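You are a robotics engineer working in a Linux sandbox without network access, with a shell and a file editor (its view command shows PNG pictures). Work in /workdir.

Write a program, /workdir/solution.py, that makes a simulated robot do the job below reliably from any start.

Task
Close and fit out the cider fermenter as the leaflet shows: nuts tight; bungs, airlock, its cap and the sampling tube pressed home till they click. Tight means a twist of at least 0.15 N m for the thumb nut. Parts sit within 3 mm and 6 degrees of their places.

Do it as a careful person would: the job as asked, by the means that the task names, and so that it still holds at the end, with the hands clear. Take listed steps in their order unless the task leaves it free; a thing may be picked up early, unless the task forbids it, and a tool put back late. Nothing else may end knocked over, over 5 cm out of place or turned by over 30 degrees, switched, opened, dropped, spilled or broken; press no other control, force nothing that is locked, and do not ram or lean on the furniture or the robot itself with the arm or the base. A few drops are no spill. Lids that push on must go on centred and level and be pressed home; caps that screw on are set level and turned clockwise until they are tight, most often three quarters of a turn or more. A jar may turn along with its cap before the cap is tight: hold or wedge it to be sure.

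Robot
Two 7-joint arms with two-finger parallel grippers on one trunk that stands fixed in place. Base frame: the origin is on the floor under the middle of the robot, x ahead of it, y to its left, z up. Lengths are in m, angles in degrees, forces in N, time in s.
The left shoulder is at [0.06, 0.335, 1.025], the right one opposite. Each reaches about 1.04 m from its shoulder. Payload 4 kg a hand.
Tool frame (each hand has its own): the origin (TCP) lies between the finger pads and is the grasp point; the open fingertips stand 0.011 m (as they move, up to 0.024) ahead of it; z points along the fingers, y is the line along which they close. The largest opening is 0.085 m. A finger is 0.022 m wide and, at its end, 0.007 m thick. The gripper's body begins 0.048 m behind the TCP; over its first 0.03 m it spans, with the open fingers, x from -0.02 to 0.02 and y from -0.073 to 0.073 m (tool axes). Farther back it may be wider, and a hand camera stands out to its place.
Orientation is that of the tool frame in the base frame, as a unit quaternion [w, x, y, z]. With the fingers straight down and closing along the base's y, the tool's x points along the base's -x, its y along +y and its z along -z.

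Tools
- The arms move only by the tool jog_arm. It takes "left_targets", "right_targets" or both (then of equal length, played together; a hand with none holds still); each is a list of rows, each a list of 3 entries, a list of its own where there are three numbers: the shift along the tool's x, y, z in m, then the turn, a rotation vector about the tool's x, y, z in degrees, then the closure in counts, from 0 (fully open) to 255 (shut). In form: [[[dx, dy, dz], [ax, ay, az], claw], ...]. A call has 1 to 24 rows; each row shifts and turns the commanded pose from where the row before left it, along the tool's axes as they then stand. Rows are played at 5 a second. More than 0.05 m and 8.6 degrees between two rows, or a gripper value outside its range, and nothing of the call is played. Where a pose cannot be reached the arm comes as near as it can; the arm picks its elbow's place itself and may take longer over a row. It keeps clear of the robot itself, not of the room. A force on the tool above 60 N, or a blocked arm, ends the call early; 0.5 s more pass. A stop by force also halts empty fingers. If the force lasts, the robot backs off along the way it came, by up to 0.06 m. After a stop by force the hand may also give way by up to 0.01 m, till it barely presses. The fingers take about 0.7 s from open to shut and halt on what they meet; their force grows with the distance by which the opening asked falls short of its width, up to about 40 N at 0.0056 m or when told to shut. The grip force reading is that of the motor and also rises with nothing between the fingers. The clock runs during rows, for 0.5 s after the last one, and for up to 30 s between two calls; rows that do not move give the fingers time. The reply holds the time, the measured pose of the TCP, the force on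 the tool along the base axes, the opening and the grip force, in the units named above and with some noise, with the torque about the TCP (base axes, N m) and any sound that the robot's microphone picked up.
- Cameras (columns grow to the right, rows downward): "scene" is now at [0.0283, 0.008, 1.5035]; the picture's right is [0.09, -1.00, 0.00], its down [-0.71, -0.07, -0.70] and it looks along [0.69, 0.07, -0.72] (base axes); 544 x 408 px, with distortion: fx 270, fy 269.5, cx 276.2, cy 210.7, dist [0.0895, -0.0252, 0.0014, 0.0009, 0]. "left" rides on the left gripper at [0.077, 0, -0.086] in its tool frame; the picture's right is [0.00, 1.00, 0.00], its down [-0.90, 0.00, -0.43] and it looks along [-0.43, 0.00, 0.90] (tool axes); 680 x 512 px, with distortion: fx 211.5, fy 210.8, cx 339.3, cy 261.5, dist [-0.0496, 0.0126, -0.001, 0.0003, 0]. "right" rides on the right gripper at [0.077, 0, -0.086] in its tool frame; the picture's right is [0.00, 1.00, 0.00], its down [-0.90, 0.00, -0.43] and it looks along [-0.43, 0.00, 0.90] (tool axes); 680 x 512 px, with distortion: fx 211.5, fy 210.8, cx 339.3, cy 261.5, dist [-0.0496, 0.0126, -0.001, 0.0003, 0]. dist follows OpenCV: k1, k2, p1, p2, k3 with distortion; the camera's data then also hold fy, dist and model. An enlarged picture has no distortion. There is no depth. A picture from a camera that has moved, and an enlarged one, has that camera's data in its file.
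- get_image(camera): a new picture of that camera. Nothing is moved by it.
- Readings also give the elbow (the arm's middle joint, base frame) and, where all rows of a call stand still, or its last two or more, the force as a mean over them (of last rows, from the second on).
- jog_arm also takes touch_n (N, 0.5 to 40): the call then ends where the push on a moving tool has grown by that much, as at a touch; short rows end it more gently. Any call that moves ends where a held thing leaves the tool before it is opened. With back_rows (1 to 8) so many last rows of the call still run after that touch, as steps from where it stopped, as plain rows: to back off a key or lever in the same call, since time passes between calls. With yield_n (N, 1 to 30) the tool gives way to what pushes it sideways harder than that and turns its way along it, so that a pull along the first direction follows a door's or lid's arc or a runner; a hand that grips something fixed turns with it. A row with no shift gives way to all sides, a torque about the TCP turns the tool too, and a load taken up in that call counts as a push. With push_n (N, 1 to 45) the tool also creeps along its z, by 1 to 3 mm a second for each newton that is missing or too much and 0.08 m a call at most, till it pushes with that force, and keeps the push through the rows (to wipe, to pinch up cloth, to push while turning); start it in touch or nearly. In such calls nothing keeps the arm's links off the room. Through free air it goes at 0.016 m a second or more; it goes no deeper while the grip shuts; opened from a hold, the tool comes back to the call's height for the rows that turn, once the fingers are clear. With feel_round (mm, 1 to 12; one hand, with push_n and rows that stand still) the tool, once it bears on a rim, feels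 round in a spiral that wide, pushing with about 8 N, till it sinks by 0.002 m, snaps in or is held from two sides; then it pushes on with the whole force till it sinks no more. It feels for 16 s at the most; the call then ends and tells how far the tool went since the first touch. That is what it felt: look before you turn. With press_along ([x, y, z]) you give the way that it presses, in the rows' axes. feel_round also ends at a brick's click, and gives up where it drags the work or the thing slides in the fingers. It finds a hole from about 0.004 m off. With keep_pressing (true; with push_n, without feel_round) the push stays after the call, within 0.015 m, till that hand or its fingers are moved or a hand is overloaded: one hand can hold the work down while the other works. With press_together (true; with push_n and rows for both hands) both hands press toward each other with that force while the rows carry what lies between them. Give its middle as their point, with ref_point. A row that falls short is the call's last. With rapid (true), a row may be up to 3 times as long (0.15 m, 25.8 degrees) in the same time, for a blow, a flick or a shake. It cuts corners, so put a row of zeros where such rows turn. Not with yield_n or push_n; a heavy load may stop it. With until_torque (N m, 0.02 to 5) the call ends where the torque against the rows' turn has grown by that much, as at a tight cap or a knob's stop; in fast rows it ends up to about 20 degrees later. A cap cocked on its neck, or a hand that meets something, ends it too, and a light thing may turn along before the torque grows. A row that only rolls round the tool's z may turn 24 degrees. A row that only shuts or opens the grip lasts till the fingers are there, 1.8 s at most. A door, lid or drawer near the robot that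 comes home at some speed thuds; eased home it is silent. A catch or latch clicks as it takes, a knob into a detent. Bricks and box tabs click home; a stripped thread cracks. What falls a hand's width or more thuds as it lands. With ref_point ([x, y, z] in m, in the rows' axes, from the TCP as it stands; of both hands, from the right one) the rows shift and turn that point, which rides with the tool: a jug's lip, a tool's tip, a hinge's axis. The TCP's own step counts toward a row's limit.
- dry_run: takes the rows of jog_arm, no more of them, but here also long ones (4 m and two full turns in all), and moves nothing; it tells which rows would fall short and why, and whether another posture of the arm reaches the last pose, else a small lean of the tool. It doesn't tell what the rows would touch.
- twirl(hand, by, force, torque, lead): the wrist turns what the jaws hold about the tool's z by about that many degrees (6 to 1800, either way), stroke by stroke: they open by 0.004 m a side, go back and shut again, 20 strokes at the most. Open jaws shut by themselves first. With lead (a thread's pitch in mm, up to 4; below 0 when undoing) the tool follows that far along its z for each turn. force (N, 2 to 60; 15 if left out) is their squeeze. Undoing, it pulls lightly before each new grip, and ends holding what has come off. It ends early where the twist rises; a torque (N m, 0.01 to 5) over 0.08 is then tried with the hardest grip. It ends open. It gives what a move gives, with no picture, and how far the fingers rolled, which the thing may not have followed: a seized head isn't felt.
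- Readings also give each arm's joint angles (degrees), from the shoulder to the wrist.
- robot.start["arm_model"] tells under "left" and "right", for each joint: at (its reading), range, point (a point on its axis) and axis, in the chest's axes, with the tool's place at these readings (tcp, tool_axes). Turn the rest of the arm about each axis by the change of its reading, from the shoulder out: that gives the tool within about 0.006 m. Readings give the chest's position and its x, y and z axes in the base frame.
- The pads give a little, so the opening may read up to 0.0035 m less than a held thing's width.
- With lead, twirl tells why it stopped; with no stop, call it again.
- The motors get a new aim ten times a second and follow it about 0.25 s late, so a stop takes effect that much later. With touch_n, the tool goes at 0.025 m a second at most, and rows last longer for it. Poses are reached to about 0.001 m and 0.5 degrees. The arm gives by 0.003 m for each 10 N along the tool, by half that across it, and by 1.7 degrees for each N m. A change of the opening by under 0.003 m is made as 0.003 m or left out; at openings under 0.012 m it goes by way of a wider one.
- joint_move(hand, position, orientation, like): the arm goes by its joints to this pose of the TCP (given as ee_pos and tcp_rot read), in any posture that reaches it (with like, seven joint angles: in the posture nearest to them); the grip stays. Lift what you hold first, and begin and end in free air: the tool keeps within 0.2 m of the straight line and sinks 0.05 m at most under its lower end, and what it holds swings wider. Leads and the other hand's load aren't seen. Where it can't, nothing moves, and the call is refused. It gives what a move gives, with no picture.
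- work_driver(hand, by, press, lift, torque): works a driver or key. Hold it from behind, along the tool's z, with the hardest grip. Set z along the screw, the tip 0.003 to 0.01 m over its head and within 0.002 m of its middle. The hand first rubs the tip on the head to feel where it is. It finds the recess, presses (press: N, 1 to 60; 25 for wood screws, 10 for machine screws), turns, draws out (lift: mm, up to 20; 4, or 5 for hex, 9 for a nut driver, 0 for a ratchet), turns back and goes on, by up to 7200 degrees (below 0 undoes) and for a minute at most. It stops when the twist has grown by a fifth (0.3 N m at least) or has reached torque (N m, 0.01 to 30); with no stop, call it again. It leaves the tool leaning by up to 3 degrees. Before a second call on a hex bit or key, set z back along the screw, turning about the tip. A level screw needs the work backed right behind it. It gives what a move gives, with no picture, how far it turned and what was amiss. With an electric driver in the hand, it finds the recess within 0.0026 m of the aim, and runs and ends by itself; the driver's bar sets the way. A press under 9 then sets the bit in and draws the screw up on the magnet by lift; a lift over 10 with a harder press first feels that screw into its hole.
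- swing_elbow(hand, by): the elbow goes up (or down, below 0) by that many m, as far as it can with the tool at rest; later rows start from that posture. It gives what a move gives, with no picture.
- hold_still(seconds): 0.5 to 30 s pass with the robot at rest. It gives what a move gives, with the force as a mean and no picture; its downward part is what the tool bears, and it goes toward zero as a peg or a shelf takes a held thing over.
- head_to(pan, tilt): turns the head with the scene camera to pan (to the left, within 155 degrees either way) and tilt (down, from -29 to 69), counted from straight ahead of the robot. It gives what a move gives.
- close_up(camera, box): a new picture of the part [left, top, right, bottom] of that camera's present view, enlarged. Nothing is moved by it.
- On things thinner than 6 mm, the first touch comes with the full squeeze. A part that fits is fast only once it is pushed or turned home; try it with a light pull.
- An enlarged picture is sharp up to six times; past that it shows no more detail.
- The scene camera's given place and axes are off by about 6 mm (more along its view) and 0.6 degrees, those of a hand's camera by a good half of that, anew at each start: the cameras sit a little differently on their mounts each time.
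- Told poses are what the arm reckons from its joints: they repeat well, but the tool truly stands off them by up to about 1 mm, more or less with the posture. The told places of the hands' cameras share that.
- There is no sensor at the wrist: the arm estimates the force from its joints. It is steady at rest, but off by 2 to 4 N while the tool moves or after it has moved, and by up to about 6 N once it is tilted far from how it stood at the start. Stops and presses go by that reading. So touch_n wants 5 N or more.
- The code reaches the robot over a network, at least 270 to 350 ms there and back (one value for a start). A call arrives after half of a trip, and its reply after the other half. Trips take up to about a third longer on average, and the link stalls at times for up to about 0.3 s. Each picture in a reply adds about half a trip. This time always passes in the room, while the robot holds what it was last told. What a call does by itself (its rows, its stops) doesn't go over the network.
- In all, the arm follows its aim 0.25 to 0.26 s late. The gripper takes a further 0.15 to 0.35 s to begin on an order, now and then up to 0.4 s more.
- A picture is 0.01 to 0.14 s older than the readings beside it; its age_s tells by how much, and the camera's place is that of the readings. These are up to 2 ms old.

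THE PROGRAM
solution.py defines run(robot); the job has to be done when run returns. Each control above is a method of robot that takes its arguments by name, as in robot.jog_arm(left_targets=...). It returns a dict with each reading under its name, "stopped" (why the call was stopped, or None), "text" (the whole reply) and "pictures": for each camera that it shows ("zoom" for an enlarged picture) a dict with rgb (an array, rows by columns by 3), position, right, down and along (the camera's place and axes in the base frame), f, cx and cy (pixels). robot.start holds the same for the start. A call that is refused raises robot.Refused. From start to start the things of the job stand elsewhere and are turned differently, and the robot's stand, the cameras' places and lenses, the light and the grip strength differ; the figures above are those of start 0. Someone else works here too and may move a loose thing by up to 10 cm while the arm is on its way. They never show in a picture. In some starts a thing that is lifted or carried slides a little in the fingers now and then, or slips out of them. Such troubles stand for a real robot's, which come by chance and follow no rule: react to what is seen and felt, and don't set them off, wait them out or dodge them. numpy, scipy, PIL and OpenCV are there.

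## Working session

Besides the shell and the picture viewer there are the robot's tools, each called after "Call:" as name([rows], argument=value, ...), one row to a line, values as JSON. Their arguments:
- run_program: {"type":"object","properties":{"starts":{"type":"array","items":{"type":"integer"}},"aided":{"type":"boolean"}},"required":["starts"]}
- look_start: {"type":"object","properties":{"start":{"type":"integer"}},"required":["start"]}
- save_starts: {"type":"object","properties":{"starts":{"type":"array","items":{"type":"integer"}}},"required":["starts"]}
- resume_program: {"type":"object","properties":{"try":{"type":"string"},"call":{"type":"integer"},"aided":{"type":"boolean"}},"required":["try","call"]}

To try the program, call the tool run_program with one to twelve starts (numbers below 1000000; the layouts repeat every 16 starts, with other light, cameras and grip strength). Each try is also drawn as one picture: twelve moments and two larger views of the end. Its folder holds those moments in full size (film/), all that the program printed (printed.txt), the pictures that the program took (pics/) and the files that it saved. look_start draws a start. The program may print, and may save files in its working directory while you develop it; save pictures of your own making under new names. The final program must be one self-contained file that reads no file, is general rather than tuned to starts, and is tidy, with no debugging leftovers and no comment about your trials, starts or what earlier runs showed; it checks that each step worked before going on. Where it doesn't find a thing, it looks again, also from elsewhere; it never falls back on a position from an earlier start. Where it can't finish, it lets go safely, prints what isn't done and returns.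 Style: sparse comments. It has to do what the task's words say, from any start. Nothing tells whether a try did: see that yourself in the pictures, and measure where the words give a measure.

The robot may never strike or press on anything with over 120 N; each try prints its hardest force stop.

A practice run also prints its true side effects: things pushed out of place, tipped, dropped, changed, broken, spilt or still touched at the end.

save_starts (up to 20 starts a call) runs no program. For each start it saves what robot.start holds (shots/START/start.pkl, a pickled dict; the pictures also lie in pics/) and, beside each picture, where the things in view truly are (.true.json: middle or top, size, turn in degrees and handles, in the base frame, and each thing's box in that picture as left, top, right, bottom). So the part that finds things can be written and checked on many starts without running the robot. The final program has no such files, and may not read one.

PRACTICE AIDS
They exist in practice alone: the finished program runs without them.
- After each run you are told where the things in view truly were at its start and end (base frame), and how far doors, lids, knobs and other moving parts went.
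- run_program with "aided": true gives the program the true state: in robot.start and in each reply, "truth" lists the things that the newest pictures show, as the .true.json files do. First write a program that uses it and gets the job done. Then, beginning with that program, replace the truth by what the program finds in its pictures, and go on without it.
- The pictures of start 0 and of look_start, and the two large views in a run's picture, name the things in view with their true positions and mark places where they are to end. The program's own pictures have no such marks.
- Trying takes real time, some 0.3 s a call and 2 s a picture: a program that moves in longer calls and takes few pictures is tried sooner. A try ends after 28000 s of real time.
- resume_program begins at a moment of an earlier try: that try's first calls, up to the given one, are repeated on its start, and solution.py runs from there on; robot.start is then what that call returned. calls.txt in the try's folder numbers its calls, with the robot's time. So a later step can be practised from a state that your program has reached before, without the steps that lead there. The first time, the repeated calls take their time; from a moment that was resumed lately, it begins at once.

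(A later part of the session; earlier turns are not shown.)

```bash
cd /workdir && cat src/g_paths.py src/h_grips.py
```

```text
# ---------------------------------------------------------------- getting about

class Thing:
    def __init__(self, name, shape, T):
        self.name, self.shape, self.T = name, shape, T

    @property
    def points(self):
        return apply(self.T, self.shape.skin(0.004))

    @property
    def middle(self):
        return apply(self.T, self.shape.middle)


class Mover(Rig):
    """Moves the arms so that they keep off the table and what stands on it."""

    MARGIN = 0.025

    def __init__(self, robot):
        super().__init__(robot)
        self.things, self.clutter, self.table = {}, {"cloth": np.zeros((0, 3))}, None
        self.held = {hand: None for hand in HANDS}
        self.claims = {hand: [] for hand in HANDS}
        self.dice, self.strictness, self.tried, self.disturbed = np.random.default_rng(0), 1.0, [], False

    def obstacles(self, *without, fine=False):
        clouds = [apply(t.T, t.shape.skin(0.002 if fine and t.shape.round else 0.004))
                  for name, t in self.things.items() if name not in without]
        return np.vstack(clouds + [points for name, points in self.clutter.items() if name not in without] + [np.zeros((1, 3))])

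    def balls(self, hand, joints, gap=None, fingers=True):
        """Centres and radii of balls that cover the arm and its load, in each posture."""
        T, elbow, wrist = self.arms[hand].forward(joints)
        balls = hand_balls(self.gap(hand) if gap is None else gap)[0 if fingers else 8:]
        if self.held[hand] and fingers:
            load = self.held[hand].points
            load = load[np.unique(np.round(load / 0.012), axis=0, return_index=True)[1]]
            balls = np.vstack([balls, np.column_stack([load, np.full(len(load), 0.004)])])
        shoulder = self.arms[hand].shoulder
        links = [wrist + s * (elbow - wrist) for s in np.linspace(0.15, 1, 6)]
        links += [elbow + s * (shoulder - elbow) for s in (0.2, 0.4)]
        centres = np.concatenate([apply(T, balls[:, :3]), np.stack(links, 1)], 1)
        return centres, np.concatenate([balls[:, 3], np.full(len(links), 0.055)])

    def busy(self, hand):
        return bool(self.held[hand] or self.claims[hand])

    def room_for(self, hand, aside=False, without=(), alone=False):
        """A function that tells how much room the arm has in each of some postures.

        The other arm counts as parked if this one is to be alone, or if it is idle and may be set aside."""
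        tree = cKDTree(self.obstacles(*without), balanced_tree=False, compact_nodes=False)
        other = OTHER[hand]
        parked = alone or (aside and not self.busy(other))
        postures = [self.parking(other)[1]] if parked else [self.joints(other), *self.claims[other]]
        others, sizes = self.balls(other, np.array(postures))
        others, sizes = others.reshape(-1, 3), np.tile(sizes, len(postures))

        def room(joints, gap=None, fingers=True):
            centres, radii = self.balls(hand, joints, gap, fingers)
            free = np.minimum(tree.query(centres, distance_upper_bound=0.1)[0], 0.1)
            free = np.minimum(free, centres[..., 2] - self.table)
            apart = cdist(centres.reshape(-1, 3), others) - sizes
            free = np.minimum(free, apart.min(1).reshape(free.shape) - 0.015)
            trunk = np.maximum(centres[..., 0] - 0.15, np.abs(centres[..., 1]) - 0.2)
            return (np.minimum(free, trunk) - radii).min(1)
        return room

    def way(self, hand, goal, detour):
        """A short clear way through a net of random postures, or None."""
        arm, room = self.arms[hand], self.room_for(hand)
        ends = np.array([self.joints(hand), goal])
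        places, spare = arm.forward(ends)[0][:, :3, 3], room(ends)
        edge = min(*places[:, 0], 0.6) - 0.02 if self.held[hand] else -1

        def clear(postures):
            tcp = arm.forward(postures)[0][:, :3, 3]
            need = np.minimum((spare + 0.25 * cdist(tcp, places)).min(1) - 0.003, self.MARGIN)
            return (room(postures) > need) & (tcp[:, 0] > edge)

        def passable(a, b):
            postures = np.linspace(a, b, int(np.abs(b - a).max() / 2.5) + 2)
            return clear(postures[2::6]).all() and clear(postures).all() if len(postures) > 2 else True

        if not detour and passable(*ends):
            return [goal]
        for spread in (12, 25, 35):
            shares = np.clip(self.dice.uniform(-0.4, 1.4, (260, 1)), 0, 1)
            nodes = ends[0] + shares * (goal - ends[0])
            nodes += (self.parking(hand)[1] - nodes) * self.dice.uniform(0, 1, (260, 1)) ** 4 * (spread > 12)
            nodes += spread * self.dice.uniform(0.2, 1, (260, 1)) * self.dice.normal([0, -0.6, 0, 0, 0, 0, 0], 1, (260, 7))
            nodes = np.clip(nodes, arm.limits[:, 0] + 6, arm.limits[:, 1] - 6)
            nodes = np.vstack([ends, nodes[clear(nodes)][:130]])
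            lengths, known = cdist(nodes, nodes, "chebyshev") + 0.2 * cdist(nodes, nodes, "cityblock") + 15, set()
            lengths[0, 1] = 0
            for _ in range(400):
                before, chain = dijkstra(lengths, indices=0, return_predecessors=True)[1], [1]
                while chain[-1] > 0:
                    chain.append(before[chain[-1]])
                if chain[-1] < 0:
                    break
                for b, a in zip(chain, chain[1:]):
                    if (a, b) not in known and not passable(nodes[a], nodes[b]):
                        lengths[a, b] = lengths[b, a] = 0
                        break
                    known.add((a, b))
                else:
                    return list(nodes[chain[-2::-1]])

    def legs(self, hand, a, b):
        """Splits a straight way in joint space into legs that stay near their chords."""
        tcp = self.arms[hand].forward(np.linspace(a, b, 15))[0][:, :3, 3]
        if norm(tcp - np.linspace(tcp[0], tcp[-1], 15)).max() < 0.14 and tcp[:, 2].min() > min(tcp[0, 2], tcp[-1, 2]) - 0.03:
            return [b]
        return self.legs(hand, a, (a + b) / 2) + self.legs(hand, (a + b) / 2, b)

    def stride(self, hand, T, goal):
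        """One leg of a way; a leg that the robot does not accept whole is gone in halves."""
        start, before = self.joints(hand), self.tool(hand)
        half = (start + goal) / 2
        try:
            stopped = self.swing(hand, T, goal)["stopped"]
        except Refusal:
            if np.abs(goal - half).max() < 8:
                raise
            self.stride(hand, self.arms[hand].forward(half)[0], half)
            return self.stride(hand, T, goal)
        if stopped and re.search("force|blocked", stopped):
            with suppress(Refusal):
                self.swing(hand, before, start)
            self.disturbed = True
            raise JarLost(f"the {hand} arm met something on its way")
        if stopped:
            raise Trouble(f"the {hand} arm was stopped on its way: {stopped}")

    def travel(self, hand, T, goal=None, alone=False):
        """Moves through joint space; the other arm makes way if it has to."""
        arm = self.arms[hand]
        if goal is None:
            goal, cost = (x[0] for x in arm.solve(T, self.joints(hand)))
            if not np.isfinite(cost):
                raise NoWay(f"the {hand} hand cannot reach its goal")
        if not alone and not self.busy(OTHER[hand]):
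            way = np.linspace(self.joints(hand), goal, 12)[2:]
            if np.any(self.room_for(hand)(way) < np.minimum(self.room_for(hand, True)(way) - 0.001, self.MARGIN)):
                self.park(OTHER[hand])
        for attempt in range(4):
            start = self.joints(hand)
            way = self.way(hand, goal, attempt > 0)
            if way is None:
                break
            stops = [q for a, b in zip([start] + way, way) for q in self.legs(hand, a, b)]
            with suppress(Refusal):
                for q in stops[:-1]:
                    self.stride(hand, arm.forward(q)[0], q)
                return self.stride(hand, T, goal)
        raise NoWay(f"no clear way for the {hand} arm")

    def look(self, hand, target, sights, distances, spread=0.0, faults=None):
        """Brings the hand's camera to look at the target along one of the sights; faults weigh against each."""
        sights = np.atleast_2d(sights)
        faults = np.zeros(len(sights)) if faults is None else faults
        half = np.degrees(np.arctan(spread / min(distances)))
        poses, costs = [], []
        for line, fault in zip(sights, faults):
            base = rot(line, np.arange(0, 360, 30.0)) @ tool_axes(azimuth(line), angle(line, -UP))
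            for aim in np.unique(np.clip([0, 20, 40], half - 18, max(40 - half, half - 18))):
                R = base @ rot([0, 1, 0], aim)
                poses += [pose(R, target - d * line - R @ CAMERA_AT) for d in distances]
                costs += [np.full(len(R), fault + 4 * (d - distances[0])) for d in distances]
        poses = np.vstack(poses)
        joints, cost = self.arms[hand].solve(poses, self.joints(hand))
        cost += np.concatenate(costs)
        cost += 3 * np.maximum(-poses[:, 1, 3] * SIDE[hand], 0) + 1.5 * np.maximum(poses[:, 2, 2], 0)
        ranks, room, found = np.argsort(cost)[:np.isfinite(cost).sum()], self.room_for(hand, True), {}
        while len(ranks) and cost[ranks[0]] < min(found.values(), default=np.inf):
            some, ranks = ranks[:300], ranks[300:]
            spare = room(joints[some], MAX_GAP)
            some, spare = some[spare > self.MARGIN], spare[spare > self.MARGIN]
            if len(some):
                blocked = self.room_for(hand)(joints[some], MAX_GAP) < self.MARGIN
                found.update(zip(some, cost[some] + 1.5 * blocked + 1.5 * np.maximum(1 - spare / 0.06, 0)))
        for _ in range(3):
            if found:
                best = min(found, key=found.get)
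                try:
                    return self.travel(hand, poses[best], joints[best])
                except NoWay:
                    found = {k: cost for k, cost in found.items() if np.abs(joints[k] - joints[best]).max() > 35}
        raise NoWay(f"the {hand} hand finds no place to look from")

    def parking(self, hand):
        T = pose(tool_axes(-15.0 * SIDE[hand], 35.0), [0.5, 0.52 * SIDE[hand], self.table + 0.36])
        return T, self.arms[hand].solve(T)[0][0]

    def park(self, hand):
        T, joints = self.parking(hand)
        if np.abs(self.joints(hand) - joints).max() > 8:
            self.travel(hand, T, joints, alone=True)


# ---------------------------------------------------------------- choosing grips

SPINS = pose(rot(UP, np.arange(0, 360, 15.0)))
PLAY = 0.005


def backed(T, by):
    return shifted(T, -by * T[..., :3, 2])


class Grips:
    """Ways to take a part between the pads: tool poses in the part's frame, their widths and their faults."""

    def __init__(self, G, width, cost, kind):
        self.G, self.width, self.cost, self.kind = G, width, cost, kind
        finger = ((11, 7, 0), (11, 7, 36), (7.5, 13.5, 8))
        corners = np.array([[x * a, y * b, -c] for a, b, c in finger for x in (-1, 1) for y in (-1, 1)]) / 1000
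        width = width[:, None, None]
        self.tips = corners + np.sign(corners) * (0, 1, 0) * (width / 2 + PLAY) + UP * fingertip(width)

    def only(self, chosen):
        return Grips(self.G[chosen], self.width[chosen], self.cost[chosen], self.kind[chosen])

    def lowest(self):
        return (self.tips @ self.G[:, 2, :3, None])[..., 0].min(1) + self.G[:, 2, 3]

    @classmethod
    def on_bands(cls, shape, bands):
        tilts = [0, 5, 10, 15, 20, 27, 35, 45, 60, 75, 90, 105, 120, 135, 150, 165] if shape.round else [0, 8, 14, 20, 28]
        tilts += [-t for t in tilts[1:]] + [180] * shape.round
        asides, depths = (0, -3, 3, -6, 6, -10, 10, -14, 14), (-5, -3, -1, 0.5, 2, 3.5, 5, 7, 9, 12, 15)
        offsets, found = np.array([[x, 0, -d] for x in asides for d in depths]) / 1000, []
        for band in np.array([[*b, 0, 0][:5] for b in bands]) / 1000:
            length, width, centre = band[1] - band[0], band[2], np.array([*band[3:], band[:2].mean()])
            for tilt in tilts:
                R = tool_axes(0.0, float(tilt))
                x, _, z = np.moveaxis(offsets[:, None] + np.linspace(-0.5, 0.5, 40)[:, None] * length * R[2], -1, 0)
                inside = np.minimum(0.011 - np.abs(x), np.minimum(-z, 0.034 + z))
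                contact = length * np.clip(0.5 + inside / 0.001, 0, 1).mean(1)
                cost = 2.5 * np.maximum(1 - contact / 0.014, 0) ** 2 + np.maximum(1 - inside.max(1) / 0.007, 0) ** 2
                cost += np.abs(offsets[:, 0]) * 10
                G = pose(R, -(offsets + UP * fingertip(width)) @ R.T)
                order = [k for k in np.argsort(cost)
                         if contact[k] > 0.004 and inside[k].max() > 0.003 and (shape.round or not offsets[k, 0])]
                for spun in pose(p=centre) @ SPINS[:1 if shape.round else None]:
                    levers = 0 if shape.round else 25 * abs((shape.middle * (1, 0.5, 1) - centre) @ spun[:3, 0])
                    kind = len(found) and found[-1][3] + 1
                    found += [(spun @ G[k], width, cost[k] + levers, kind) for k in order]
        return cls(*map(np.array, zip(*found)))

    @classmethod
    def on_ears(cls):
        """Grips across the tapering ears of a lid that lies on its collars; only the pads' leading edges bear on them."""
        found, width = [], 0.0345
        ways = product(zip(STUDS, (22.0, 158.0)), (0, 10, 45, 55, 65, 75), (0, 10, -10, 20, -20))
        for kind, ((stud, inward), tilt, roll) in enumerate(ways):
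            R = rot(heading(inward), 180.0 + roll) @ tool_axes(inward, float(tilt))
            for x, depth in [(11, 9), (11, 6), (11, 3)] if tilt < 30 else [(0, 0), (-3, 0), (-6, 0)]:
                edge = np.array([x / 1000, 0, fingertip(width) - depth / 1000])
                G = pose(R, stud + 0.005 * heading(inward) + UP * LID_PLATE / 2 - R @ edge)
                found.append((G, width, abs(roll) / 15 + len(found) % 3 / 3 + 1 - tilt / 75, kind))
        return cls(*map(np.array, zip(*found)))


class Site:
    """How well a hand can hold a part at one pose, for each grip and each spin about the part's axis."""

    def __init__(self, mover, hand, grips, thing, lift, floor, without):
        self.arm, self.grips, self.thing, self.strictness = mover.arms[hand], grips, thing, mover.strictness
        self.tools = thing.T @ SPINS[:None if thing.shape.round else 1] @ grips.G[:, None]
        self.cloud = mover.obstacles(*without, fine=True)
        self.cloud = self.cloud[norm(self.cloud - thing.middle) < 0.3]
        tips = grips.tips[:, None] @ np.swapaxes(self.tools[..., :3, :3], -1, -2) + self.tools[..., None, :3, 3]
        low = (tips[..., 2] - floor(tips)).min(-1)
        slack = np.minimum(self.arm.slack(self.tools), self.arm.slack(shifted(self.tools, lift)))
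        self.cost = 0.8 * np.maximum(1 - low / 0.004, 0) ** 2 + np.maximum(1 - slack / 0.03, 0) ** 2
        self.cost[(low < 0.0012) | (slack < 0.004)] = np.inf
        for failed in mover.tried:
            apart = np.sqrt(np.sum((self.tools - failed)[..., :3, :3] ** 2, (-1, -2)))
            self.cost += 2 * np.maximum(1 - apart / 0.7, 0) * (norm((self.tools - failed)[..., :3, 3]) < 0.02)
        self.joints = np.zeros((grips.kind.max(initial=0) + 1, self.cost.shape[1], 7))
        faults = np.full(self.joints.shape[:2], np.inf)
        rows, spins = np.nonzero(np.isfinite(self.cost))
        first = np.unique(grips.kind[rows] * len(SPINS) + spins, return_index=True)[1]
        if len(first):
            rows, spins = rows[first], spins[first]
            joints, cost = self.arm.solve(self.tools[rows, spins])
            lifted, more = self.arm.solve(shifted(self.tools[rows, spins], lift), joints[:, None])
            room = mover.room_for(hand, without=without, alone=True)(joints, fingers=False)
            cost = (cost + more) / 2 + np.maximum(1 - room / 0.02, 0) ** 2 * 0.5
            cost[(room < -0.004) | (np.abs(lifted - joints).max(1) > 50)] = np.inf
            self.joints[grips.kind[rows], spins], faults[grips.kind[rows], spins] = joints, cost
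        self.cost += faults[grips.kind]

    def best(self, k, strictness=1.0):
        """Cost, tool pose and joint angles of the best spin at which the hand is clear of everything."""
        width, found = self.grips.width[k], (np.inf, None, None)
        hand = Gripper(width + 2 * PLAY, tip=fingertip(width))
        for s in np.argsort(self.cost[k])[:8]:
            if self.cost[k, s] < found[0]:
                cost = self.cost[k, s] + hand.tightness(apply(inv(self.tools[k, s]), self.cloud), strictness * self.strictness)
                if cost < found[0]:
                    found = (cost, self.tools[k, s], self.joints[self.grips.kind[k], s])
        return found


def ranked(grips, sites, tries=70, patience=3):
    """Grips that suit all these sites, the best first, each with what the sites make of it."""
    hope, found = grips.cost + sum(site.cost.min(1) for site in sites), []
    for _ in range(tries if len(hope) else 0):
        k = hope.argmin()
        if hope[k] == np.inf or (len(found) > patience and hope[k] > min(f[0] for f in found) + 0.3):
            break
        hope[k] = np.inf
        hope[grips.kind == grips.kind[k]] += 0.12 if patience < tries else 0.4
        outcomes = []
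        if Gripper(grips.width[k] + 0.002).tightness(apply(inv(grips.G[k]), sites[0].thing.shape.skin(0.004)), 0.3) == np.inf:
            continue
        for site in sites:
            outcomes.append(site.best(k))
            if outcomes[-1][0] == np.inf:
                break
        else:
            found.append((grips.cost[k] + sum(o[0] for o in outcomes), k, outcomes))
    return sorted(found, key=lambda f: f[0])
```

```bash
cd /workdir && cat src/i_eyes.py
```

```text
# ---------------------------------------------------------------- knowing where things are

class Eyes(Mover):
    """Keeps track of the things on the table."""

    BOARDS = ("lid board", "airlock board")
    PLAINEST_FIRST = (*BOARDS, "lid", "seal ring", "red bung", "blue bung", "yellow bung", "airlock cap", "bell", *NUTS,
                      "sampling tube", "airlock body", "thermometer")

    def __init__(self, robot):
        super().__init__(robot)
        self.shapes, self.fitted, self.lifted = make_shapes(), [], set()
        self.posts = {name: Shape(*self.shapes[name].pieces[1:]) for name in self.BOARDS}
        self.table = 0.74

    def floor(self, P, margin=0.002):
        """The height of the table or of a board under these points."""
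        level = np.full(P.shape[:-1], self.table)
        for name in self.BOARDS:
            if name in self.things:
                level[np.all(np.abs(apply(inv(self.things[name].T), P)[..., :2]) < BOARD_HALF + margin, -1)] = self.table + BOARD
        return level

    def supports(self, name):
        """The levels on which a thing may rest, each with a test of where it extends."""
        def on_table(P):
            return (P[:, 0] > 0.47) & (P[:, 0] < 1.05) & (np.abs(P[:, 1]) < 0.66)

        def on_jar(P):
            return norm((P - self.things["jar"].T[:3, 3])[:, :2]) < 0.09

        def on_cloth(P):
            return cdist(P[:, :2], self.clutter["cloth"][::5, :2]).min(1, initial=1) < 0.01

        if name in (*self.BOARDS, "jar", *self.fitted):
            return [(self.table + LID_LEVEL * (name in self.fitted), on_table)]
        if name == "lid":
            found, top = [(self.table + 0.022, on_table), (self.table + 0.005, on_table)], LID_LEVEL + 0.01
        else:
            found = [(self.table, lambda P: on_table(P) & (self.floor(P, -0.015) == self.table)),
                     (self.table + BOARD, lambda P: self.floor(P, 0.015) > self.table)]
            top = LID_LEVEL + LID_PLATE + 0.003 if "lid" in self.fitted else SEAT + 0.002
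        return found + [(self.table + top, on_jar), (self.table + 0.02, on_cloth)] * (name in self.lifted)

    def screen(self, views, *without):
        """Tells the views what may hide the things that are looked for."""
        others = [(self.posts.get(name, t.shape), t.T) for name, t in self.things.items() if name not in without]
        for view in views:
            view.screens = view.hands + others

    def showing(self, views, shape, T, count=4):
        """The views that show most of a shape at that pose."""
        points = apply(T, shape.skin(0.004))
        points = points[::len(points) // 40 + 1]
        shares = np.array([view.shows(points).mean() for view in views])
        return [views[k] for k in np.argsort(-shares, kind="stable")[:count] if shares[k] > 0.25]

    def try_pose(self, name, T, views, reach=0.006, upright=False):
        """Fits a thing to the views from a first guess, and rates it by its edges, its colours and how much of it shows."""
        shape = self.shapes[name]
        views = self.showing(views, shape, T, 4 if shape.round else 6)
        if not views:
            return None
        tilts = not upright and (shape.round or name in self.lifted)
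        T = home_in(shape, T, views, reach, tilts)
        ties = doubt(0.005, 15 if tilts else 1 if name in self.fittings else 0.1, 0.1 if shape.round else 3, T[:3, :3])
        fit = Fit(shape, T, views, ties, reaches=(2, 1.5, 1, 0.7))
        if name in ("bell", "airlock cap") and mouth_sign(views, shape, fit.T) < 0:
            fit = Fit(shape, fit.T @ pose(rot([1, 0, 0], 180.0), UP * shape.height), views, ties, reaches=(1, 0.7))
        coloured, shown = np.sum([np.hstack(agreement(view, shape, fit.T[None], 0.002, True)[1:]) for view in views], 0)
        fit.colour = coloured / max(shown, 0.3)
        fit.merit = fit.share * colour_factor(fit.colour) * min(0.35 + 0.5 * shown, 1) * (1.04 if upright else 1)
        if name in self.BOARDS:
            fit.merit *= min(0.3 + 2.5 * Fit(self.posts[name], fit.T, views, doubt(0.002, 0.1, 0.5), (2, 1.5, 1)).share, 1)
        return fit

    def is_free(self, name, fit):
        """A find has to rest on something, and be no other thing."""
        low = apply(fit.T, fit.shape.skin(0.004))[:, 2].min() - self.table
        if not -0.012 < low < (0.25 if name in self.lifted else 0.03):
            return False
        place = apply(fit.T, fit.shape.main.middle)
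        return all(norm(apply(t.T, t.shape.main.middle) - place) > 0.6 * min(t.shape.main.radius, fit.shape.main.radius) + 0.003
                   for other, t in self.things.items() if other not in (name, *self.BOARDS) and t.shape.round and fit.shape.round)

    def try_guesses(self, name, found, views):
        """The best fit from some guesses at one place; where the likeliest attitudes do not convince, others are tried."""
        shape = self.shapes[name]
        poses = distinct(shape, found, 16 if shape.round else 5)
        if name in self.BOARDS:
            poses = [T @ pose(rot(UP, a)) for T in poses[:1] for a in (0, 90, 180, 270)]
        fits = [self.try_pose(name, T, views) for T in poses[:4]]
        if shape.round:
            standing = [f for f in found if abs(f[1][2, 2]) > 0.999 and f[0] > 0.6 * max(merit for merit, _ in found)]
            fits += [self.try_pose(name, T, views, 0.004, True) for T in distinct(shape, standing, 2)]
        if 0.15 < max((f.merit for f in fits if f), default=0) < 0.55:
            fits += [self.try_pose(name, T, views) for T in poses[4:]]
        fits = [f for f in fits if f and f.merit > 0.33 and self.is_free(name, f)]
        top = max((f.merit for f in fits), default=0)
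        return max((f for f in fits if f.merit > 0.75 * top), key=lambda f: (f.merit - 0.25) * np.mean(f.lengths), default=None)

    def search_by_stem(self, name, views):
        """Bare metal takes on the colours round it, so a lying stem is also looked for as a line."""
        shape, rated = self.shapes[name], []
        for _, T in sorted((f for view in views for f in along_lines(view, shape, self.floor)), key=lambda f: -f[0])[:80]:
            near = self.showing(views, shape, T, 3)
            rated.append((likelihood(near, shape, T[None], 0.003)[0] if near else 0, T))
        fits = [self.try_pose(name, T, views) for _, T in sorted(rated, key=lambda f: -f[0])[:10]]
        return [f for f in fits if f and f.merit > 0.33 and self.is_free(name, f)]

    def search(self, name, views):
        """Looks for a thing all over these views and notes it down if it is there."""
        shape, supports, best = self.shapes[name], self.supports(name), None
        self.things.pop(name, None)
        self.screen(views)
        places = [(self.showing(views, shape, pose(p=spot - shape.main.middle), 3), spot)
                  for spot in spots(views, shape, supports, 10 if shape.round else 3)]
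        fallen = name in self.lifted and name not in self.fitted
        places = [(len(near) / (len(near) + 1), guesses(near, shape, spot, supports, fallen)) for near, spot in places if near]
        for _, found in sorted(places, key=lambda p: -p[0] * max((merit for merit, _ in p[1]), default=0))[:4]:
            fit = self.try_guesses(name, found, views)
            if fit and (best is None or fit.merit > best.merit):
                best = fit
            if best and best.merit > 0.58:
                break
        if name == "thermometer" and not (best and best.merit > 0.58):
            best = max(filter(None, [best, *self.search_by_stem(name, views)]), key=lambda f: f.merit, default=None)
        if best:
            self.things[name] = Thing(name, shape, best.T)
        return best

    def map_clutter(self, views):
        """Notes where things lie that are no part of the job: low ones such as a cloth, and upright sheets."""
        self.screen(views)
        cell, images = 0.006, []
        for view in views:
            free = ~view.covered([(s, T) for s, T in view.screens if s.solid])
            known = np.max([view.like(colour) for colour in ("wood", "board", "orange")], 0)
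            width = int(0.012 / view.pixel(view.on_level(view.size / 2, self.table))) | 1
            strange = cv2.blur((1 - known) * free, (width, width)) > 0.35
            paper = view.patches(ndimage.binary_opening(free & (view.like("white") > 0.5), iterations=2), self.table, 0.005)
            images.append(255 * np.dstack([strange & free, paper & free, free]).astype(np.uint8))
        clouds = {"cloth": [np.zeros((0, 3))], "sheet": [np.zeros((0, 3))]}
        for k, rise in enumerate(np.arange(0.004, 0.056, 0.008)):
            votes = sum(view.laid_flat(image, self.table + rise, cell) for view, image in zip(views, images))
            strange, paper, seen = np.moveaxis(votes, -1, 0)
            labels, count = ndimage.label(ndimage.binary_opening((seen > 1) & (strange > 0.7 * seen), iterations=2))
            for mask in (labels == n + 1 for n in range(count)):
                sheet = paper[mask].sum() > 0.3 * seen[mask].sum()
                if mask.sum() * cell ** 2 > 0.003 and not (sheet and k):
                    mask = ndimage.binary_dilation(ndimage.binary_fill_holes(mask))
                    if rise < 0.05:
                        mask &= ~ndimage.binary_erosion(mask, iterations=1 if sheet else 3)
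                    xy = MAP_CORNER + np.argwhere(mask) * cell
                    xy = xy[(xy[:, 0] > 0.56) & (np.abs(xy[:, 1]) < 0.62)]
                    for z in np.arange(0.005, 0.36, 0.015) if sheet else [rise]:
                        clouds["sheet" if sheet else "cloth"].append(np.column_stack([xy, np.full(len(xy), self.table + z)]))
        self.clutter = {name: np.vstack(points) for name, points in clouds.items()}

    def rough_jars(self, view):
        """Likely poses of the jar in one wide view."""
        shape, hues = self.shapes["jar"], view.hues()
        bright = hues[hues[..., 2] > np.percentile(hues[..., 2], 40)]
        warmth = bright[:, 0] + bright[:, 1]
        view.white = self.whites[view.camera] = np.median(bright[warmth < np.percentile(warmth, 4)], 0)
        levels = [(self.table + dz, lambda P: (P[:, 0] > 0.45) & (P[:, 0] < 1.0)) for dz in (0, -0.04, 0.04)]
        found = [guesses([view], shape, spot, levels) for spot in spots([view], shape, levels[:1], 8)]
        found = sorted(found, key=lambda some: -max((merit for merit, _ in some), default=0))[:3]
        poses = [home_in(shape, T, [view], 0.008, False) for some in found for T in distinct(shape, some, 2)]
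        fits = [Fit(shape, T, [view], doubt(0.02, 0.7, 5), (6, 4, 3, 2), slack=10, search=0.015) for T in poses]
        return [view.T @ inv(fit.poses[0]) @ fit.T for fit in sorted(fits, key=lambda f: -f.share)[:2]]

    def find_jar(self):
        shape = self.shapes["jar"]
        tries = (("scene", 0.0), ("scene", 0.25), ("scene", -0.25), ("left", 0.1), ("right", -0.1))
        wide = (view for camera, y in tries for view in self.pictures([camera], [0.7, y, self.table + SEAT], 0.25))
        roughs = ((view.camera, T) for view in wide for T in self.rough_jars(view))
        for rough, close in ((T, view) for camera, T in roughs for view in self.pictures([camera], apply(T, UP * SEAT), 0.12)):
            starts = [rough @ pose(rot(UP, a)) for a in (0, -4, 4, -8, 8, 90, 180, 270)]
            fit = max((Fit(shape, T, [close], doubt(0.02, 0.7, 5), (4, 3, 2, 1.2, 0.7), slack=10, search=0.02) for T in starts),
                      key=lambda f: f.share)
            if fit.share > 0.5 * self.strictness ** 0.5:
                place = apply(close.T @ inv(fit.poses[0]) @ fit.T, UP * SEAT) - UP * SEAT
                self.things["jar"] = Thing("jar", shape, pose(rot(UP, azimuth(fit.T[:3, 0])), place))
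                self.table = place[2]
                return
        raise Trouble("the jar was not found")

    def calibrate(self):
        """Finds the jar, the table and the seats of the hands' cameras from several views of the jar's top."""
        jar, views = self.things["jar"], []
        top, turns, slants = apply(jar.T, UP * SEAT), np.array([0, 20, -20, 0, 40, 40]), np.array([0, 0, 0, 12, 12, 25])
        for hand in HANDS:
            for towards, slant, distance in ((10, 35, 0.27), (0, 5, 0.24), (-70, 35, 0.3)):
                lines = sight((towards - turns) * SIDE[hand], slant + slants)
                with suppress(NoWay):
                    self.look(hand, top, lines, [distance, distance + 0.04], 0.09, np.abs(turns) / 20 + slants / 6)
                    views.append(self.picture(hand, top, 0.1))
            if not any(view.camera == hand for view in views):
                raise Trouble(f"the {hand} hand gets no view of the jar")
        return self.seat_cameras(views)

    def seat_cameras(self, views):
        jar, ties, reaches = self.things["jar"], doubt(0.015, 0.05, 3), (4, 3, 2, 1.5, 1, 0.7, 0.5, 0.5)
        for reach in (0.025, 0.012, 0.006):
            tries = [(dict(self.mounts), jar.T @ pose(rot(UP, a))) for a in (0, -3.5, 3.5)]
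            tries = [(Fit(jar.shape, T, views, ties, reaches, mounts=mounts, search=reach), mounts) for mounts, T in tries]
            fit, mounts = max(tries, key=lambda t: t[0].share)
            jar.T = fit.T
            if min(fit.shares) > 0.6:
                break
        if np.median(fit.shares) < 0.45:
            raise Trouble("the hands' cameras do not make out the jar")
        self.mounts, self.table = mounts, fit.T[2, 3]
        seat = apply(jar.T, 0.055 * heading(np.arange(0, 360, 10.0)) + UP * SEAT)
        for hand in HANDS:
            hues = [sample(view.hues(), view.project(seat)[None])[0] for view in fit.keep().views if view.camera == hand]
            self.whites[hand] = np.median(hues, (0, 1))
        return fit

    def sweep(self, x, y, radius=0.19, turn=0, height=0.01):
        """Two views of a patch of the table, from either side."""
        centre, views = np.array([x, y, self.table + height]), []
        hand = self.free_hand(centre)
        sides = sorted((-65 + turn, 65 + turn), key=lambda a: -sight(a, 25) @ (centre - self.tool(hand)[:3, 3]))
        for towards in sides:
            lines = sight(towards + np.array([0, -25, 25, 0]), np.array([25, 25, 25, 35]))
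            with suppress(NoWay):
                self.look(hand, centre, lines, [2.1 * radius, 2.4 * radius], radius, np.array([0, 0.3, 0.3, 0.3]))
                views.append(self.picture(hand, centre, radius))
        return views

    def survey_table(self, turn=0, views=()):
        """Looks the whole table over: for what has moved, for what is still missing, and for what else lies about."""
        patches = ((0.62, 0.14), (0.85, 0.14), (0.82, 0.42), (0.62, 0.44))
        views = [*views, *[view for side in (-1, 1) for x, y in patches for view in self.sweep(x, y * side, turn=turn)]]
        if not views:
            raise Trouble("the hands get no view of the table")
        for name in self.BOARDS:
            if name in self.things:
                self.screen(views, name)
                fits = [self.try_pose(name, self.things[name].T, views, reach) for reach in (0.002, 0.012)]
                fit = max((f for f in fits if f and f.merit > 0.45), key=lambda f: f.merit, default=None)
                self.things[name].T = fit.T if fit else self.things[name].T
        missed = list(self.gone(views))
        for name in self.PLAINEST_FIRST:
            if name in missed or name not in (*self.things, *[load.name for load in self.held.values() if load]):
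                self.search(name, views)
        self.map_clutter(views)
        self.disturbed = False

    def watch(self, hand, thing, slants, distances, spread, unlike=(), target=None):
        """A view of a thing from where little hides it, and from another side than some earlier views."""
        target = thing.middle if target is None else target
        towards, slant = (a.ravel() for a in np.meshgrid(np.arange(0, 360, 20.0), slants))
        lines, other, faults = sight(towards, slant), OTHER[hand], []
        screens = [(self.posts.get(t.name, t.shape), t.T) for t in self.things.values()
                   if t.name != thing.name and norm(t.middle - target) < t.shape.radius + 0.15]
        screens += [(Gripper(self.gap(other)), self.tool(other))] * bool(self.held[other])
        for line in lines:
            eye = target - distances[0] * line
            P = apply(thing.T, thing.shape.sketch(apply(inv(thing.T), eye))[0][::2])
            hidden = np.any([shape.hides(apply(inv(T), P), apply(inv(T), eye)) for shape, T in screens] + [P[:, 0] < 0], 0)
            alike = max((abs(line @ unit(target - view.eye)) for view in unlike), default=0)
            against_trunk = angle(line * (1, 1, 0), -target * (1, 1, 0)) < 40 and target[0] < 0.65
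            unseen = np.average(hidden, weights=(norm(P - target) + 0.01) ** -2)
            faults.append(3 * unseen + 12 * max(alike - 0.5, 0) ** 2 + 2 * against_trunk)
        faults = faults + self.dice.uniform(0, 0.2 + 3 * (1 - self.strictness), len(lines))
        self.look(hand, target, lines, distances, spread, faults)
        return self.picture(hand, target, spread)

    def free_hand(self, place):
        hand = "left" if place[1] > 0.02 else "right"
        return OTHER[hand] if self.held[hand] else hand

    def gone(self, views, *without):
        """The loose things that these views should show, but do not."""
        for name, thing in list(self.things.items()):
            if name not in (*without, *self.BOARDS, "jar", *self.fitted):
                self.screen(views, name)
                near = [v for v in views if norm(v.eye - thing.middle) < 0.5 and v.shows(thing.points[::20]).mean() > 0.6]
                fit = self.try_pose(name, thing.T, near, 0.003, abs(thing.T[2, 2]) > 0.999)
                if fit and fit.merit < 0.15:
                    yield name

    def find(self, name, last=None):
        """Looks for a thing round its last place, and then all over the table."""
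        views, turn = [], self.dice.uniform(-25, 25)
        if last is not None:
            by_jar = name in self.lifted and norm((last - self.things["jar"].T[:3, 3])[:2]) < 0.15
            for more, height in [(20, SEAT)] * bool(by_jar) + [(0, 0.01), (40, 0.01)]:
                views += self.sweep(*np.clip(last[:2], (0.58, -0.46), (0.88, 0.46)), 0.16, turn + more, height)
                fit = views and self.search(name, views)
                if fit and fit.merit > 0.45:
                    return
        for more in (25, -25):
            self.things.pop(name, None)
            self.survey_table(turn + more, views)
            if name in self.things:
                return
        raise Trouble(f"the {name} was not found")

    def follow_jar(self):
        """Finds the jar anew, with all that is on it."""
        name = "lid" if "lid" in self.fitted else "jar"
        for turn in (0, 40):
            views = self.sweep(*self.things["jar"].T[:2, 3], 0.17, turn, SEAT)
            group = {n: self.things.pop(n) for n in ("jar", *self.fitted)}
            fit = self.search(name, views)
            self.things.update(group)
            if fit and fit.merit > 0.45:
                before = group[name].T
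                move = pose(rot(UP, azimuth(fit.T[:3, 0])), [*fit.T[:2, 3], before[2, 3]]) @ inv(before)
                for thing in group.values():
                    thing.T = move @ thing.T
                return
        raise JarLost("the jar was not found again")

    def locate(self, name):
        """Takes a close look at a thing from two sides."""
        for _ in range(3):
            if self.disturbed:
                self.survey_table(self.dice.uniform(-25, 25))
            if name not in self.things:
                self.find(name)
            thing, views = self.things[name], []
            spread = thing.shape.radius + 0.035
            near = max(0.17, 2 * spread)
            hand = self.free_hand(thing.middle)
            for _ in range(2):
                views.append(self.watch(hand, thing, (20, 35, 50), [near, near + 0.04, near + 0.09], spread, views))
            self.screen(views, name)
            before = self.try_pose(name, thing.T, views, 0.004, abs(thing.T[2, 2]) > 0.999)
            fit = self.search(name, views)
            rival = fit.merit * (1.02 if norm(self.things[name].middle - thing.middle) < 0.015 else 0.7) if fit else 0
            if before and before.merit > max(0.36, rival):
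                fit, self.things[name] = before, Thing(name, thing.shape, before.T)
            if fit is None:
                self.find(name, thing.middle)
            elif norm(self.things[name].middle - thing.middle) < 0.025:
                for other in list(self.gone(views, name)):
                    with suppress(Trouble):
                        self.find(other, self.things[other].middle)
                return fit
        raise Trouble(f"the {name} could not be made out")
```

```bash
cd /workdir && cat src/j_hands.py
```

```text
# ---------------------------------------------------------------- taking things

class Hands(Eyes):
    """Takes parts from where they lie and passes them from hand to hand."""

    def __init__(self, robot):
        super().__init__(robot)
        self.fittings, self.widths = make_fittings(), {}

    def home(self, name):
        fitting = self.fittings[name]
        return self.things[fitting.parent].T @ fitting.at

    def final_grips(self, name):
        """The grips by which a part can be put in its place, and their faults."""
        fitting = self.fittings[name]
        grips = Grips.on_bands(self.shapes[name], fitting.bands)
        grips = grips.only(grips.lowest() > fitting.keep)
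        grips.cost += (angle(grips.G[:, :3, 2], -UP) / fitting.lean) ** 2
        return grips

    def at_home(self, hand, name, grips):
        fitting = self.fittings[name]
        thing = Thing(name, self.shapes[name], shifted(self.home(name), UP * max(fitting.drop, 0.001)))
        return Site(self, hand, grips, thing, UP * (fitting.entry + 0.03), lambda P: self.table, (name,))

    def at_rest(self, hand, name, grips):
        thing = self.things[name]
        sunk = np.clip((thing.points[:, 2] - self.floor(thing.points, 0)).min(), -0.002, 0.002)
        without = (name, "cloth") if self.strictness < 0.75 else (name,)
        return Site(self, hand, grips, thing, UP * (self.rise(name) + 0.02), lambda P: self.floor(P) + sunk, without)

    def rise(self, name):
        """How far a thing has to go straight up before it is free of what it stands in."""
        thing, others = self.things[name], self.obstacles(name, "cloth")
        points = thing.points
        near = others[cKDTree(points[:, :2]).query(others[:, :2], distance_upper_bound=0.004)[0] < 1]
        near = near[near[:, 2] < points[:, 2].max()]
        return np.clip(near[:, 2].max(initial=0) - points[:, 2].min(), 0.004, 0.1) + 0.01

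    def meeting(self, giver, name, G, width, offers):
        """How the other hand can take over a part held by the grip G: cost, grip, width, the part's pose, both postures."""
        taker, (grips, ranks) = OTHER[giver], offers
        cloud, found = apply(G, Gripper(width).skin()), []
        for cost, k, _ in ranks:
            hand, others = Gripper(grips.width[k] + 2 * PLAY, tip=fingertip(grips.width[k])), SPINS @ grips.G[k]
            tight = [hand.tightness(apply(inv(B), cloud), 1.2) for B in others]
            found += [(cost + tight[s], others[s], grips.width[k]) for s in np.argsort(tight)[:2] if tight[s] < np.inf]
        best = (np.inf,)
        for cost, B, span in sorted(found, key=lambda f: f[0])[:6]:
            places = self.dice.uniform([0.59, -0.3, 0.12], [0.75, 0.3, 0.36], (1500, 3)) + UP * self.table
            T = pose(Rotation.random(len(places), random_state=self.dice).as_matrix(), places) @ inv(G)
            T = T[((T @ G)[:, 1, 2] * SIDE[giver] < 0.2) & ((T @ B)[:, 1, 2] * SIDE[taker] < 0.2)]
            (giving, a), (taking, b) = self.arms[giver].solve(T @ G), self.arms[taker].solve(T @ B)
            costs = cost + a + b + 3 * ((T @ G)[:, 2, 3] - self.table)
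            rooms = {hand: self.room_for(hand, without=(name,), alone=True) for hand in HANDS}
            for k in np.argsort(costs)[:60]:
                if costs[k] < best[0]:
                    P, r = self.balls(giver, giving[k, None], fingers=False)
                    Q, s = self.balls(taker, taking[k, None], fingers=False)
                    apart = (cdist(P[0], Q[0]) - r[:, None] - s).min()
                    room = min(rooms[giver](giving[k, None], 0.05), rooms[taker](taking[k, None], 0.05))
                    ends = apply(T[k], self.shapes[name].skin(0.004))
                    if room > 0.035 and apart > 0.012 and cdist(ends[::9], self.obstacles(name)[::9]).min() > 0.035:
                        best = (costs[k], B, span, T[k], giving[k], taking[k])
        return best

    def offers(self, hand, name):
        grips = self.final_grips(name)
        return grips, ranked(grips, [self.at_home(hand, name, grips)], tries=14, patience=14)

    def choose(self, name):
        """Cost, hand, grip, width and posture for taking a part, and whether it then has to change hands."""
        fitting, options = self.fittings[name], [(np.inf,)]
        grips = self.final_grips(name)
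        for hand in HANDS:
            for cost, k, (rest, _) in ranked(grips, [self.at_rest(hand, name, grips), self.at_home(hand, name, grips)])[:1]:
                options.append((cost, hand, inv(self.things[name].T) @ rest[1], grips.width[k], rest[2], False))
        if min(o[0] for o in options) > 7 and self.shapes[name].round:
            grips = Grips.on_bands(self.shapes[name], fitting.bands + fitting.spares)
            for hand in HANDS:
                ranks = ranked(grips, [self.at_rest(hand, name, grips)], tries=40, patience=40)
                offers, passed = ranks and self.offers(OTHER[hand], name), 0
                for cost, k, (rest,) in ranks:
                    G = inv(self.things[name].T) @ rest[1]
                    more = self.meeting(hand, name, G, grips.width[k], offers)[0]
                    options.append((cost + 0.6 * more + 2, hand, G, grips.width[k], rest[2], True))
                    passed += more < np.inf
                    if passed > 1:
                        break
        return min(options, key=lambda o: o[0])

    def choose_any(self, name):
        """The like for a part that is only to be put down elsewhere."""
        fitting, shape, options = self.fittings[name], self.shapes[name], [(np.inf,)]
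        grips = Grips.on_bands(shape, fitting.bands + fitting.spares)
        if shape.height > 0.05:
            grips.cost += np.maximum(np.abs(angle(grips.G[:, :3, 2], -UP) - 75) / 10 - 2, 0) ** 2
        for hand in HANDS:
            for cost, k, (rest,) in ranked(grips, [self.at_rest(hand, name, grips)])[:1]:
                options.append((cost, hand, inv(self.things[name].T) @ rest[1], grips.width[k], rest[2], False))
        return min(options, key=lambda o: o[0])

    def stand_off(self, hand, poses, joints):
        """Travels to the first of these poses at which the arm has room, or else to the roomiest."""
        poses = np.array([self.arms[hand].within_reach(T) for T in poses])
        postures, cost = self.arms[hand].solve(poses, joints)
        room = self.room_for(hand, True)(postures)
        room[np.isinf(cost) | (np.abs(postures - joints).max(1) > 60)] = -1
        k = np.argmax(np.minimum(room, 0.018))
        if room[k] < -0.01:
            raise Trouble(f"the {hand} hand has no room to start from")
        self.travel(hand, poses[k], postures[k])

    def behind(self, hand, T, by):
        return self.arms[hand].within_reach(backed(T, by), min(by / 5, 0.015))

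    def close_in(self, hand, thing, G, width, joints):
        """Brings the fingers to a pose on a thing, under the hand's own camera."""
        name, shape = thing.name, thing.shape
        self.open_to(hand, width + 2 * PLAY)
        self.stand_off(hand, np.array([backed(thing.T @ G, d) for d in (0.06, 0.08, 0.11, 0.14)]), joints)
        for back in (0.045, 0.03):
            self.settle(hand, self.behind(hand, thing.T @ G, back))
            view = self.picture(hand, thing.points)
            self.screen([view], name)
            tilt = 0.5 if abs(thing.T[2, 2]) > 0.999 else 2
            ties = doubt((0.002, 0.002, 0.0006), 1)
            ties[3:, 3:] = doubt(1, tilt, 0.1 if shape.round else 1.5, thing.T[:3, :3])[3:, 3:]
            shifts = (0, best_shift(view, shape, thing.T, 0.004))
            fit = max((Fit(shape, shifted(thing.T, shift), [view], ties, slack=0.2) for shift in shifts), key=lambda f: f.share)
            if fit.share < (0.55 if agreement(view, shape, fit.T[None], 0.002, True)[1] < 0.1 else 0.3):
                self.draw_back(hand, 0.03)
                raise Trouble(f"the {name} is not where it was")
            moved, thing.T = norm(apply(fit.T, G[:3, 3]) - apply(thing.T, G[:3, 3])), fit.T
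            if moved < 0.002:
                break
        self.settle(hand, self.behind(hand, thing.T @ G, 0.025))
        self.slide(hand, thing.T @ G, step=0.003, touch_n=7)
        if norm(self.tool(hand)[:3, 3] - apply(thing.T, G[:3, 3])) > 0.003:
            self.draw_back(hand, 0.05)
            self.disturbed |= name in self.things and name not in self.fitted
            raise Trouble(f"the fingers met something on their way to the {name}")

    def seize(self, hand, thing, G, width, joints):
        self.tried.append(thing.T @ G)
        self.close_in(hand, thing, G, width, joints)
        self.open_to(hand, 0)
        self.held[hand], self.widths[hand] = Thing(thing.name, thing.shape, inv(G)), width
        if not self.holding(hand):
            self.let_go(hand)
            raise Trouble(f"the fingers missed the {thing.name}")
        self.tried.pop()

    def holding(self, hand):
        return max(0.6 * self.widths[hand] - 0.002, 0.0008) < self.gap(hand) < self.widths[hand] + 0.003

    def let_go(self, hand, back=0.06):
        """Opens the fingers a little and draws them back the way they point."""
        self.open_to(hand, max(self.widths[hand], self.gap(hand)) + 2 * PLAY)
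        self.held[hand] = None
        self.draw_back(hand, back)

    def draw_back(self, hand, by):
        self.slide(hand, *[self.behind(hand, self.tool(hand), share * by) for share in (0.4, 1)], step=0.015)

    def moves(self, hand, ways, lengths, *without):
        """Tool poses along some straight ways, and the room that the arm has at them."""
        poses = shifted(np.tile(self.aims[hand], (len(ways), len(lengths), 1, 1)), ways[:, None] * lengths[:, None])
        joints, cost = self.arms[hand].solve(poses, self.joints(hand))
        return poses, np.where(np.isinf(cost), -0.05, self.room_for(hand, without=without)(joints)).reshape(len(ways), -1)

    def uncover(self, hand):
        """Draws the load out sideways from under a cloth, so that the cloth stays where it is."""
        points, cloth = self.held[hand].points[::7], cKDTree(self.clutter["cloth"][:, :2])

        def covered(tools):
            return (cloth.query(apply(tools, points)[..., :2], distance_upper_bound=0.008)[0] < 1).mean(-1)

        if covered(self.aims[hand]):
            ways = -sight(*(a.ravel() for a in np.meshgrid(np.arange(0, 360, 15.0), (84, 70))))
            poses, room = self.moves(hand, ways, np.arange(0, 0.13, 0.01), "cloth")
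            shifts = poses[..., :3, 3] - self.aims[hand][:3, 3]
            cost = np.sqrt(covered(poses)) + norm(shifts) + 3 * shifts[..., 2]
            cost[np.minimum.accumulate(room, 1) < min(room[0, 0], 0.008) - 0.002] = np.inf
            self.disturbed = True
            self.slide(hand, poses.reshape(-1, 4, 4)[cost.argmin()], step=0.006)

    def lift_out(self, hand, rise):
        """Lifts the load straight up, and then on by the roomiest way."""
        self.slide(hand, shifted(self.tool(hand), UP * rise), step=0.008)
        self.check_load(hand)
        self.uncover(hand)
        self.check_load(hand)
        ways = np.vstack([UP, *[-sight(np.arange(0, 360, 45.0), np.full(8, slant)) for slant in (30, 60)]])
        poses, room = self.moves(hand, ways, np.linspace(0.015, 0.06, 4))
        self.slide(hand, poses[np.argmax(np.minimum(room, 0.025) @ (4, 3, 2, 2) + 0.02 * ways[:, 2]), -1], step=0.015)
        self.check_load(hand)

    def check_load(self, hand):
        if not self.holding(hand):
            raise Trouble(f"the {self.held[hand].name} slipped out of the fingers")

    def take(self, name, plan):
        _, hand, G, width, joints, passing = plan
        rise = self.rise(name)
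        self.seize(hand, self.things[name], G, width, joints)
        del self.things[name]
        self.lifted.add(name)
        self.lift_out(hand, rise)
        return self.pass_over(hand) if passing else hand

    def fetch(self, name):
        """Takes a part from where it lies; returns the hand that then holds it fit for its place.

        A part that lies awkwardly is first put down anew, and a neighbour in the way is put aside."""
        for limit in (8, 12, 30):
            self.locate(name)
            plan = self.choose(name)
            if plan[0] < limit:
                return self.take(name, plan)
            moved, shift = name, self.choose_any(name)
            if shift[0] > 8:
                moved = self.blocker(name, plan[0])
                if moved:
                    self.locate(moved)
                    shift = self.choose_any(moved)
            if moved and shift[0] < 12:
                self.put_down(self.take(moved, shift))
            elif plan[0] < np.inf:
                return self.take(name, plan)
            else:
                break
        raise Trouble(f"no grip on the {name} is free and in reach")

    def blocker(self, name, cost):
        """A loose neighbour without which the part would be easier to take."""
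        apart = {n: norm(t.middle - self.things[name].middle) for n, t in self.things.items()
                 if n in self.fittings and n not in (name, *self.fitted)}
        for other in sorted((n for n in apart if apart[n] < 0.16), key=apart.get)[:3]:
            thing = self.things.pop(other)
            helps = self.choose(name)[0] < cost - 3
            self.things[other] = thing
            if helps:
                return other

    def put_down(self, hand):
        """Lays the load on a free spot on or between the boards: upright if it can stand, else with its top to the arm."""
        sides = [self.things[name].T[1, 3] for name in self.BOARDS]
        load, shape, arm, count = self.held[hand], self.held[hand].shape, self.arms[hand], 6000
        tips = [90] if shape.height > 0.05 else [0, 90, 180] if shape.round and not shape.hollow else [0]
        tips = self.dice.choice(tips, count).astype(float)
        R = rot(UP, self.dice.uniform(0, 360, count)) @ rot([0, 1, 0], tips) @ rot(UP, self.dice.uniform(0, 360, count))
        T = pose(R, self.dice.uniform([0.59, min(sides) - 0.12, 0], [0.86, max(sides) + 0.12, 0], (count, 3)) - R @ shape.middle)
        T = T[angle((T @ inv(load.T))[:, :3, 2], -UP) < 55]
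        points, tips = apply(T, shape.skin(0.004)[::len(shape.skin(0.004)) // 60 + 1]), angle(T[:, :3, 2], UP)
        floor, cloud = self.floor(points, 0.02).max(1), self.obstacles(load.name)
        T[:, 2, 3] += floor - points[..., 2].min(1)
        apart = cKDTree(cloud[cloud[:, 2] > self.floor(cloud) + 0.003, :2]).query(points[..., :2])[0].min(1)
        tools = T @ inv(load.T)
        joints, cost = arm.solve(shifted(tools, UP * 0.05))
        cost += arm.solve(tools)[1] + 3 * np.maximum(1 - apart / 0.1, 0) + (angle(tools[:, :3, 2], -UP) / 40) ** 2
        cost += tips / 60 + np.sin(np.radians(tips)) * angle(T[:, :3, 2], arm.shoulder - T[:, :3, 3]) / 45
        low = apply(tools, Gripper(self.widths[hand] + 2 * PLAY).corners.reshape(-1, 3))[..., 2].min(1) - floor
        cost[(floor > self.floor(points, -0.02).min(1)) | (apart < 0.03) | (low < -0.006)] = np.inf
        cost += 200 * np.maximum(0.001 - low, 0)
        ranks = np.argsort(cost)[:min(np.isfinite(cost).sum(), 100)]
        ranks = ranks[self.room_for(hand, True)(joints[ranks]) > 0.02] if len(ranks) else ranks
        if not len(ranks):
            raise Trouble(f"there is no place to put the {load.name} down")
        self.travel(hand, shifted(tools[ranks[0]], UP * 0.05), joints[ranks[0]])
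        self.check_load(hand)
        self.slide(hand, shifted(tools[ranks[0]], UP * 0.02), step=0.01)
        self.slide(hand, shifted(tools[ranks[0]], UP * -0.002), step=0.002, touch_n=6)
        self.release(hand)

    def release(self, hand, back=0.05):
        """Leaves the load where it is."""
        load = self.held[hand]
        self.things[load.name] = Thing(load.name, load.shape, self.tool(hand) @ load.T)
        if back:
            self.let_go(hand, back)
        self.held[hand], self.claims[hand] = None, []

    def pass_over(self, giver):
        """Hands the load to the other hand; where it sits otherwise than was planned for, the meeting is planned anew."""
        taker, load = OTHER[giver], self.held[giver]
        fingers = Gripper(self.widths[giver]).skin()
        for _ in range(3):
            plan = self.meeting(giver, load.name, inv(load.T), self.widths[giver], self.offers(taker, load.name))
            if plan[0] == np.inf:
                break
            _, B, width, T, giving, taking = plan
            self.travel(giver, T @ inv(load.T), giving)
            self.check_load(giver)
            self.open_to(taker, MAX_GAP)
            thing, views = Thing(load.name, load.shape, self.tool(giver) @ load.T), []
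            for _ in range(2):
                views.append(self.watch(taker, thing, (30, 60, 90), [0.2, 0.25], load.shape.radius + 0.02, views))
            self.check_load(giver)
            thing.T = self.gauge(giver, views + self.pictures([giver], thing.points)).T
            hand = Gripper(width + 2 * PLAY, tip=fingertip(width))
            grips = pose(rot(UP, np.array([0.0, 5, -5, 10, -10]))) @ B
            tight = [hand.tightness(apply(inv(load.T @ G), fingers), 0.8) + 0.03 * k for k, G in enumerate(grips)]
            if min(tight) < np.inf:
                self.seize(taker, thing, grips[np.argmin(tight)], width, taking)
                self.let_go(giver, 0.07)
                self.check_load(taker)
                return taker
        raise Trouble(f"the {load.name} cannot change hands")

    def gauge(self, hand, views, shift=0.0, known=False):
        """Finds how the load sits in the fingers; the hand may have moved a little since a view was taken."""
        load, tool, views = self.held[hand], self.tool(hand), [copy.copy(view) for view in views]
        first = shifted(tool @ load.T, shift)
        for view in views:
            moved = tool @ inv(view.hands[HANDS.index(hand)][1])
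            view.T, view.hands = moved @ view.T, [(shape, moved @ T) for shape, T in view.hands]
        self.screen(views, load.name)
        ties = doubt((0.002, 0.0008, 0.002), np.array([1.5, 8, 2]), None, tool[:3, :3])

        def fitted(T, ties):
            return Fit(load.shape, T, views, ties, (2, 1.2, 0.7, 0.5, 0.4, 0.4), slack=0.3, count=250)

        def merit(fit):
            moved = norm(apply(fit.T @ inv(first), pivot) - pivot) / (0.012 if known else 0.025)
            return (fit.share_from(pivot) + 0.3 * fit.least) * np.exp(-moved ** 2)

        def best():
            return max(fits, key=merit)

        def poor():
            return best().share < 0.45 or best().least < 0.25

        fits, pivot = [fitted(first, ties * (12 if known else 1))], apply(tool, 0.008 * UP)
        if not known or poor():
            fits.append(fitted(home_in(load.shape, first, views, 0.003), ties))
            fits += [fitted(shifted(best().T, d * unit(pivot - views[0].eye)), ties) for d in (-0.0025, 0.0025)]
        if poor():
            swung = [turned(first, rot(tool[:3, 1], a), pivot) for a in (0.0, -12.0, 12.0, -25.0, 25.0)]
            fits += [fitted(home_in(load.shape, T, views, 0.007), ties) for T in swung]
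            fits += [fitted(shifted(first, d * tool[:3, 2]), ties) for d in (-0.008, -0.005, 0.005)]
        if not known and load.shape.height > 0.05:
            T, axes = best().T, heading(np.arange(0, 360, 60.0))
            fits += [fitted(turned(T, rot(T[:3, :3] @ axis, a), pivot), ties) for a in (2.0, 4.0) for axis in axes]
        fit = best()
        if fit.share < 0.3:
            raise Trouble(f"the {load.name} could not be made out in the fingers")
        load.T = inv(tool) @ fit.T
        return fit
```

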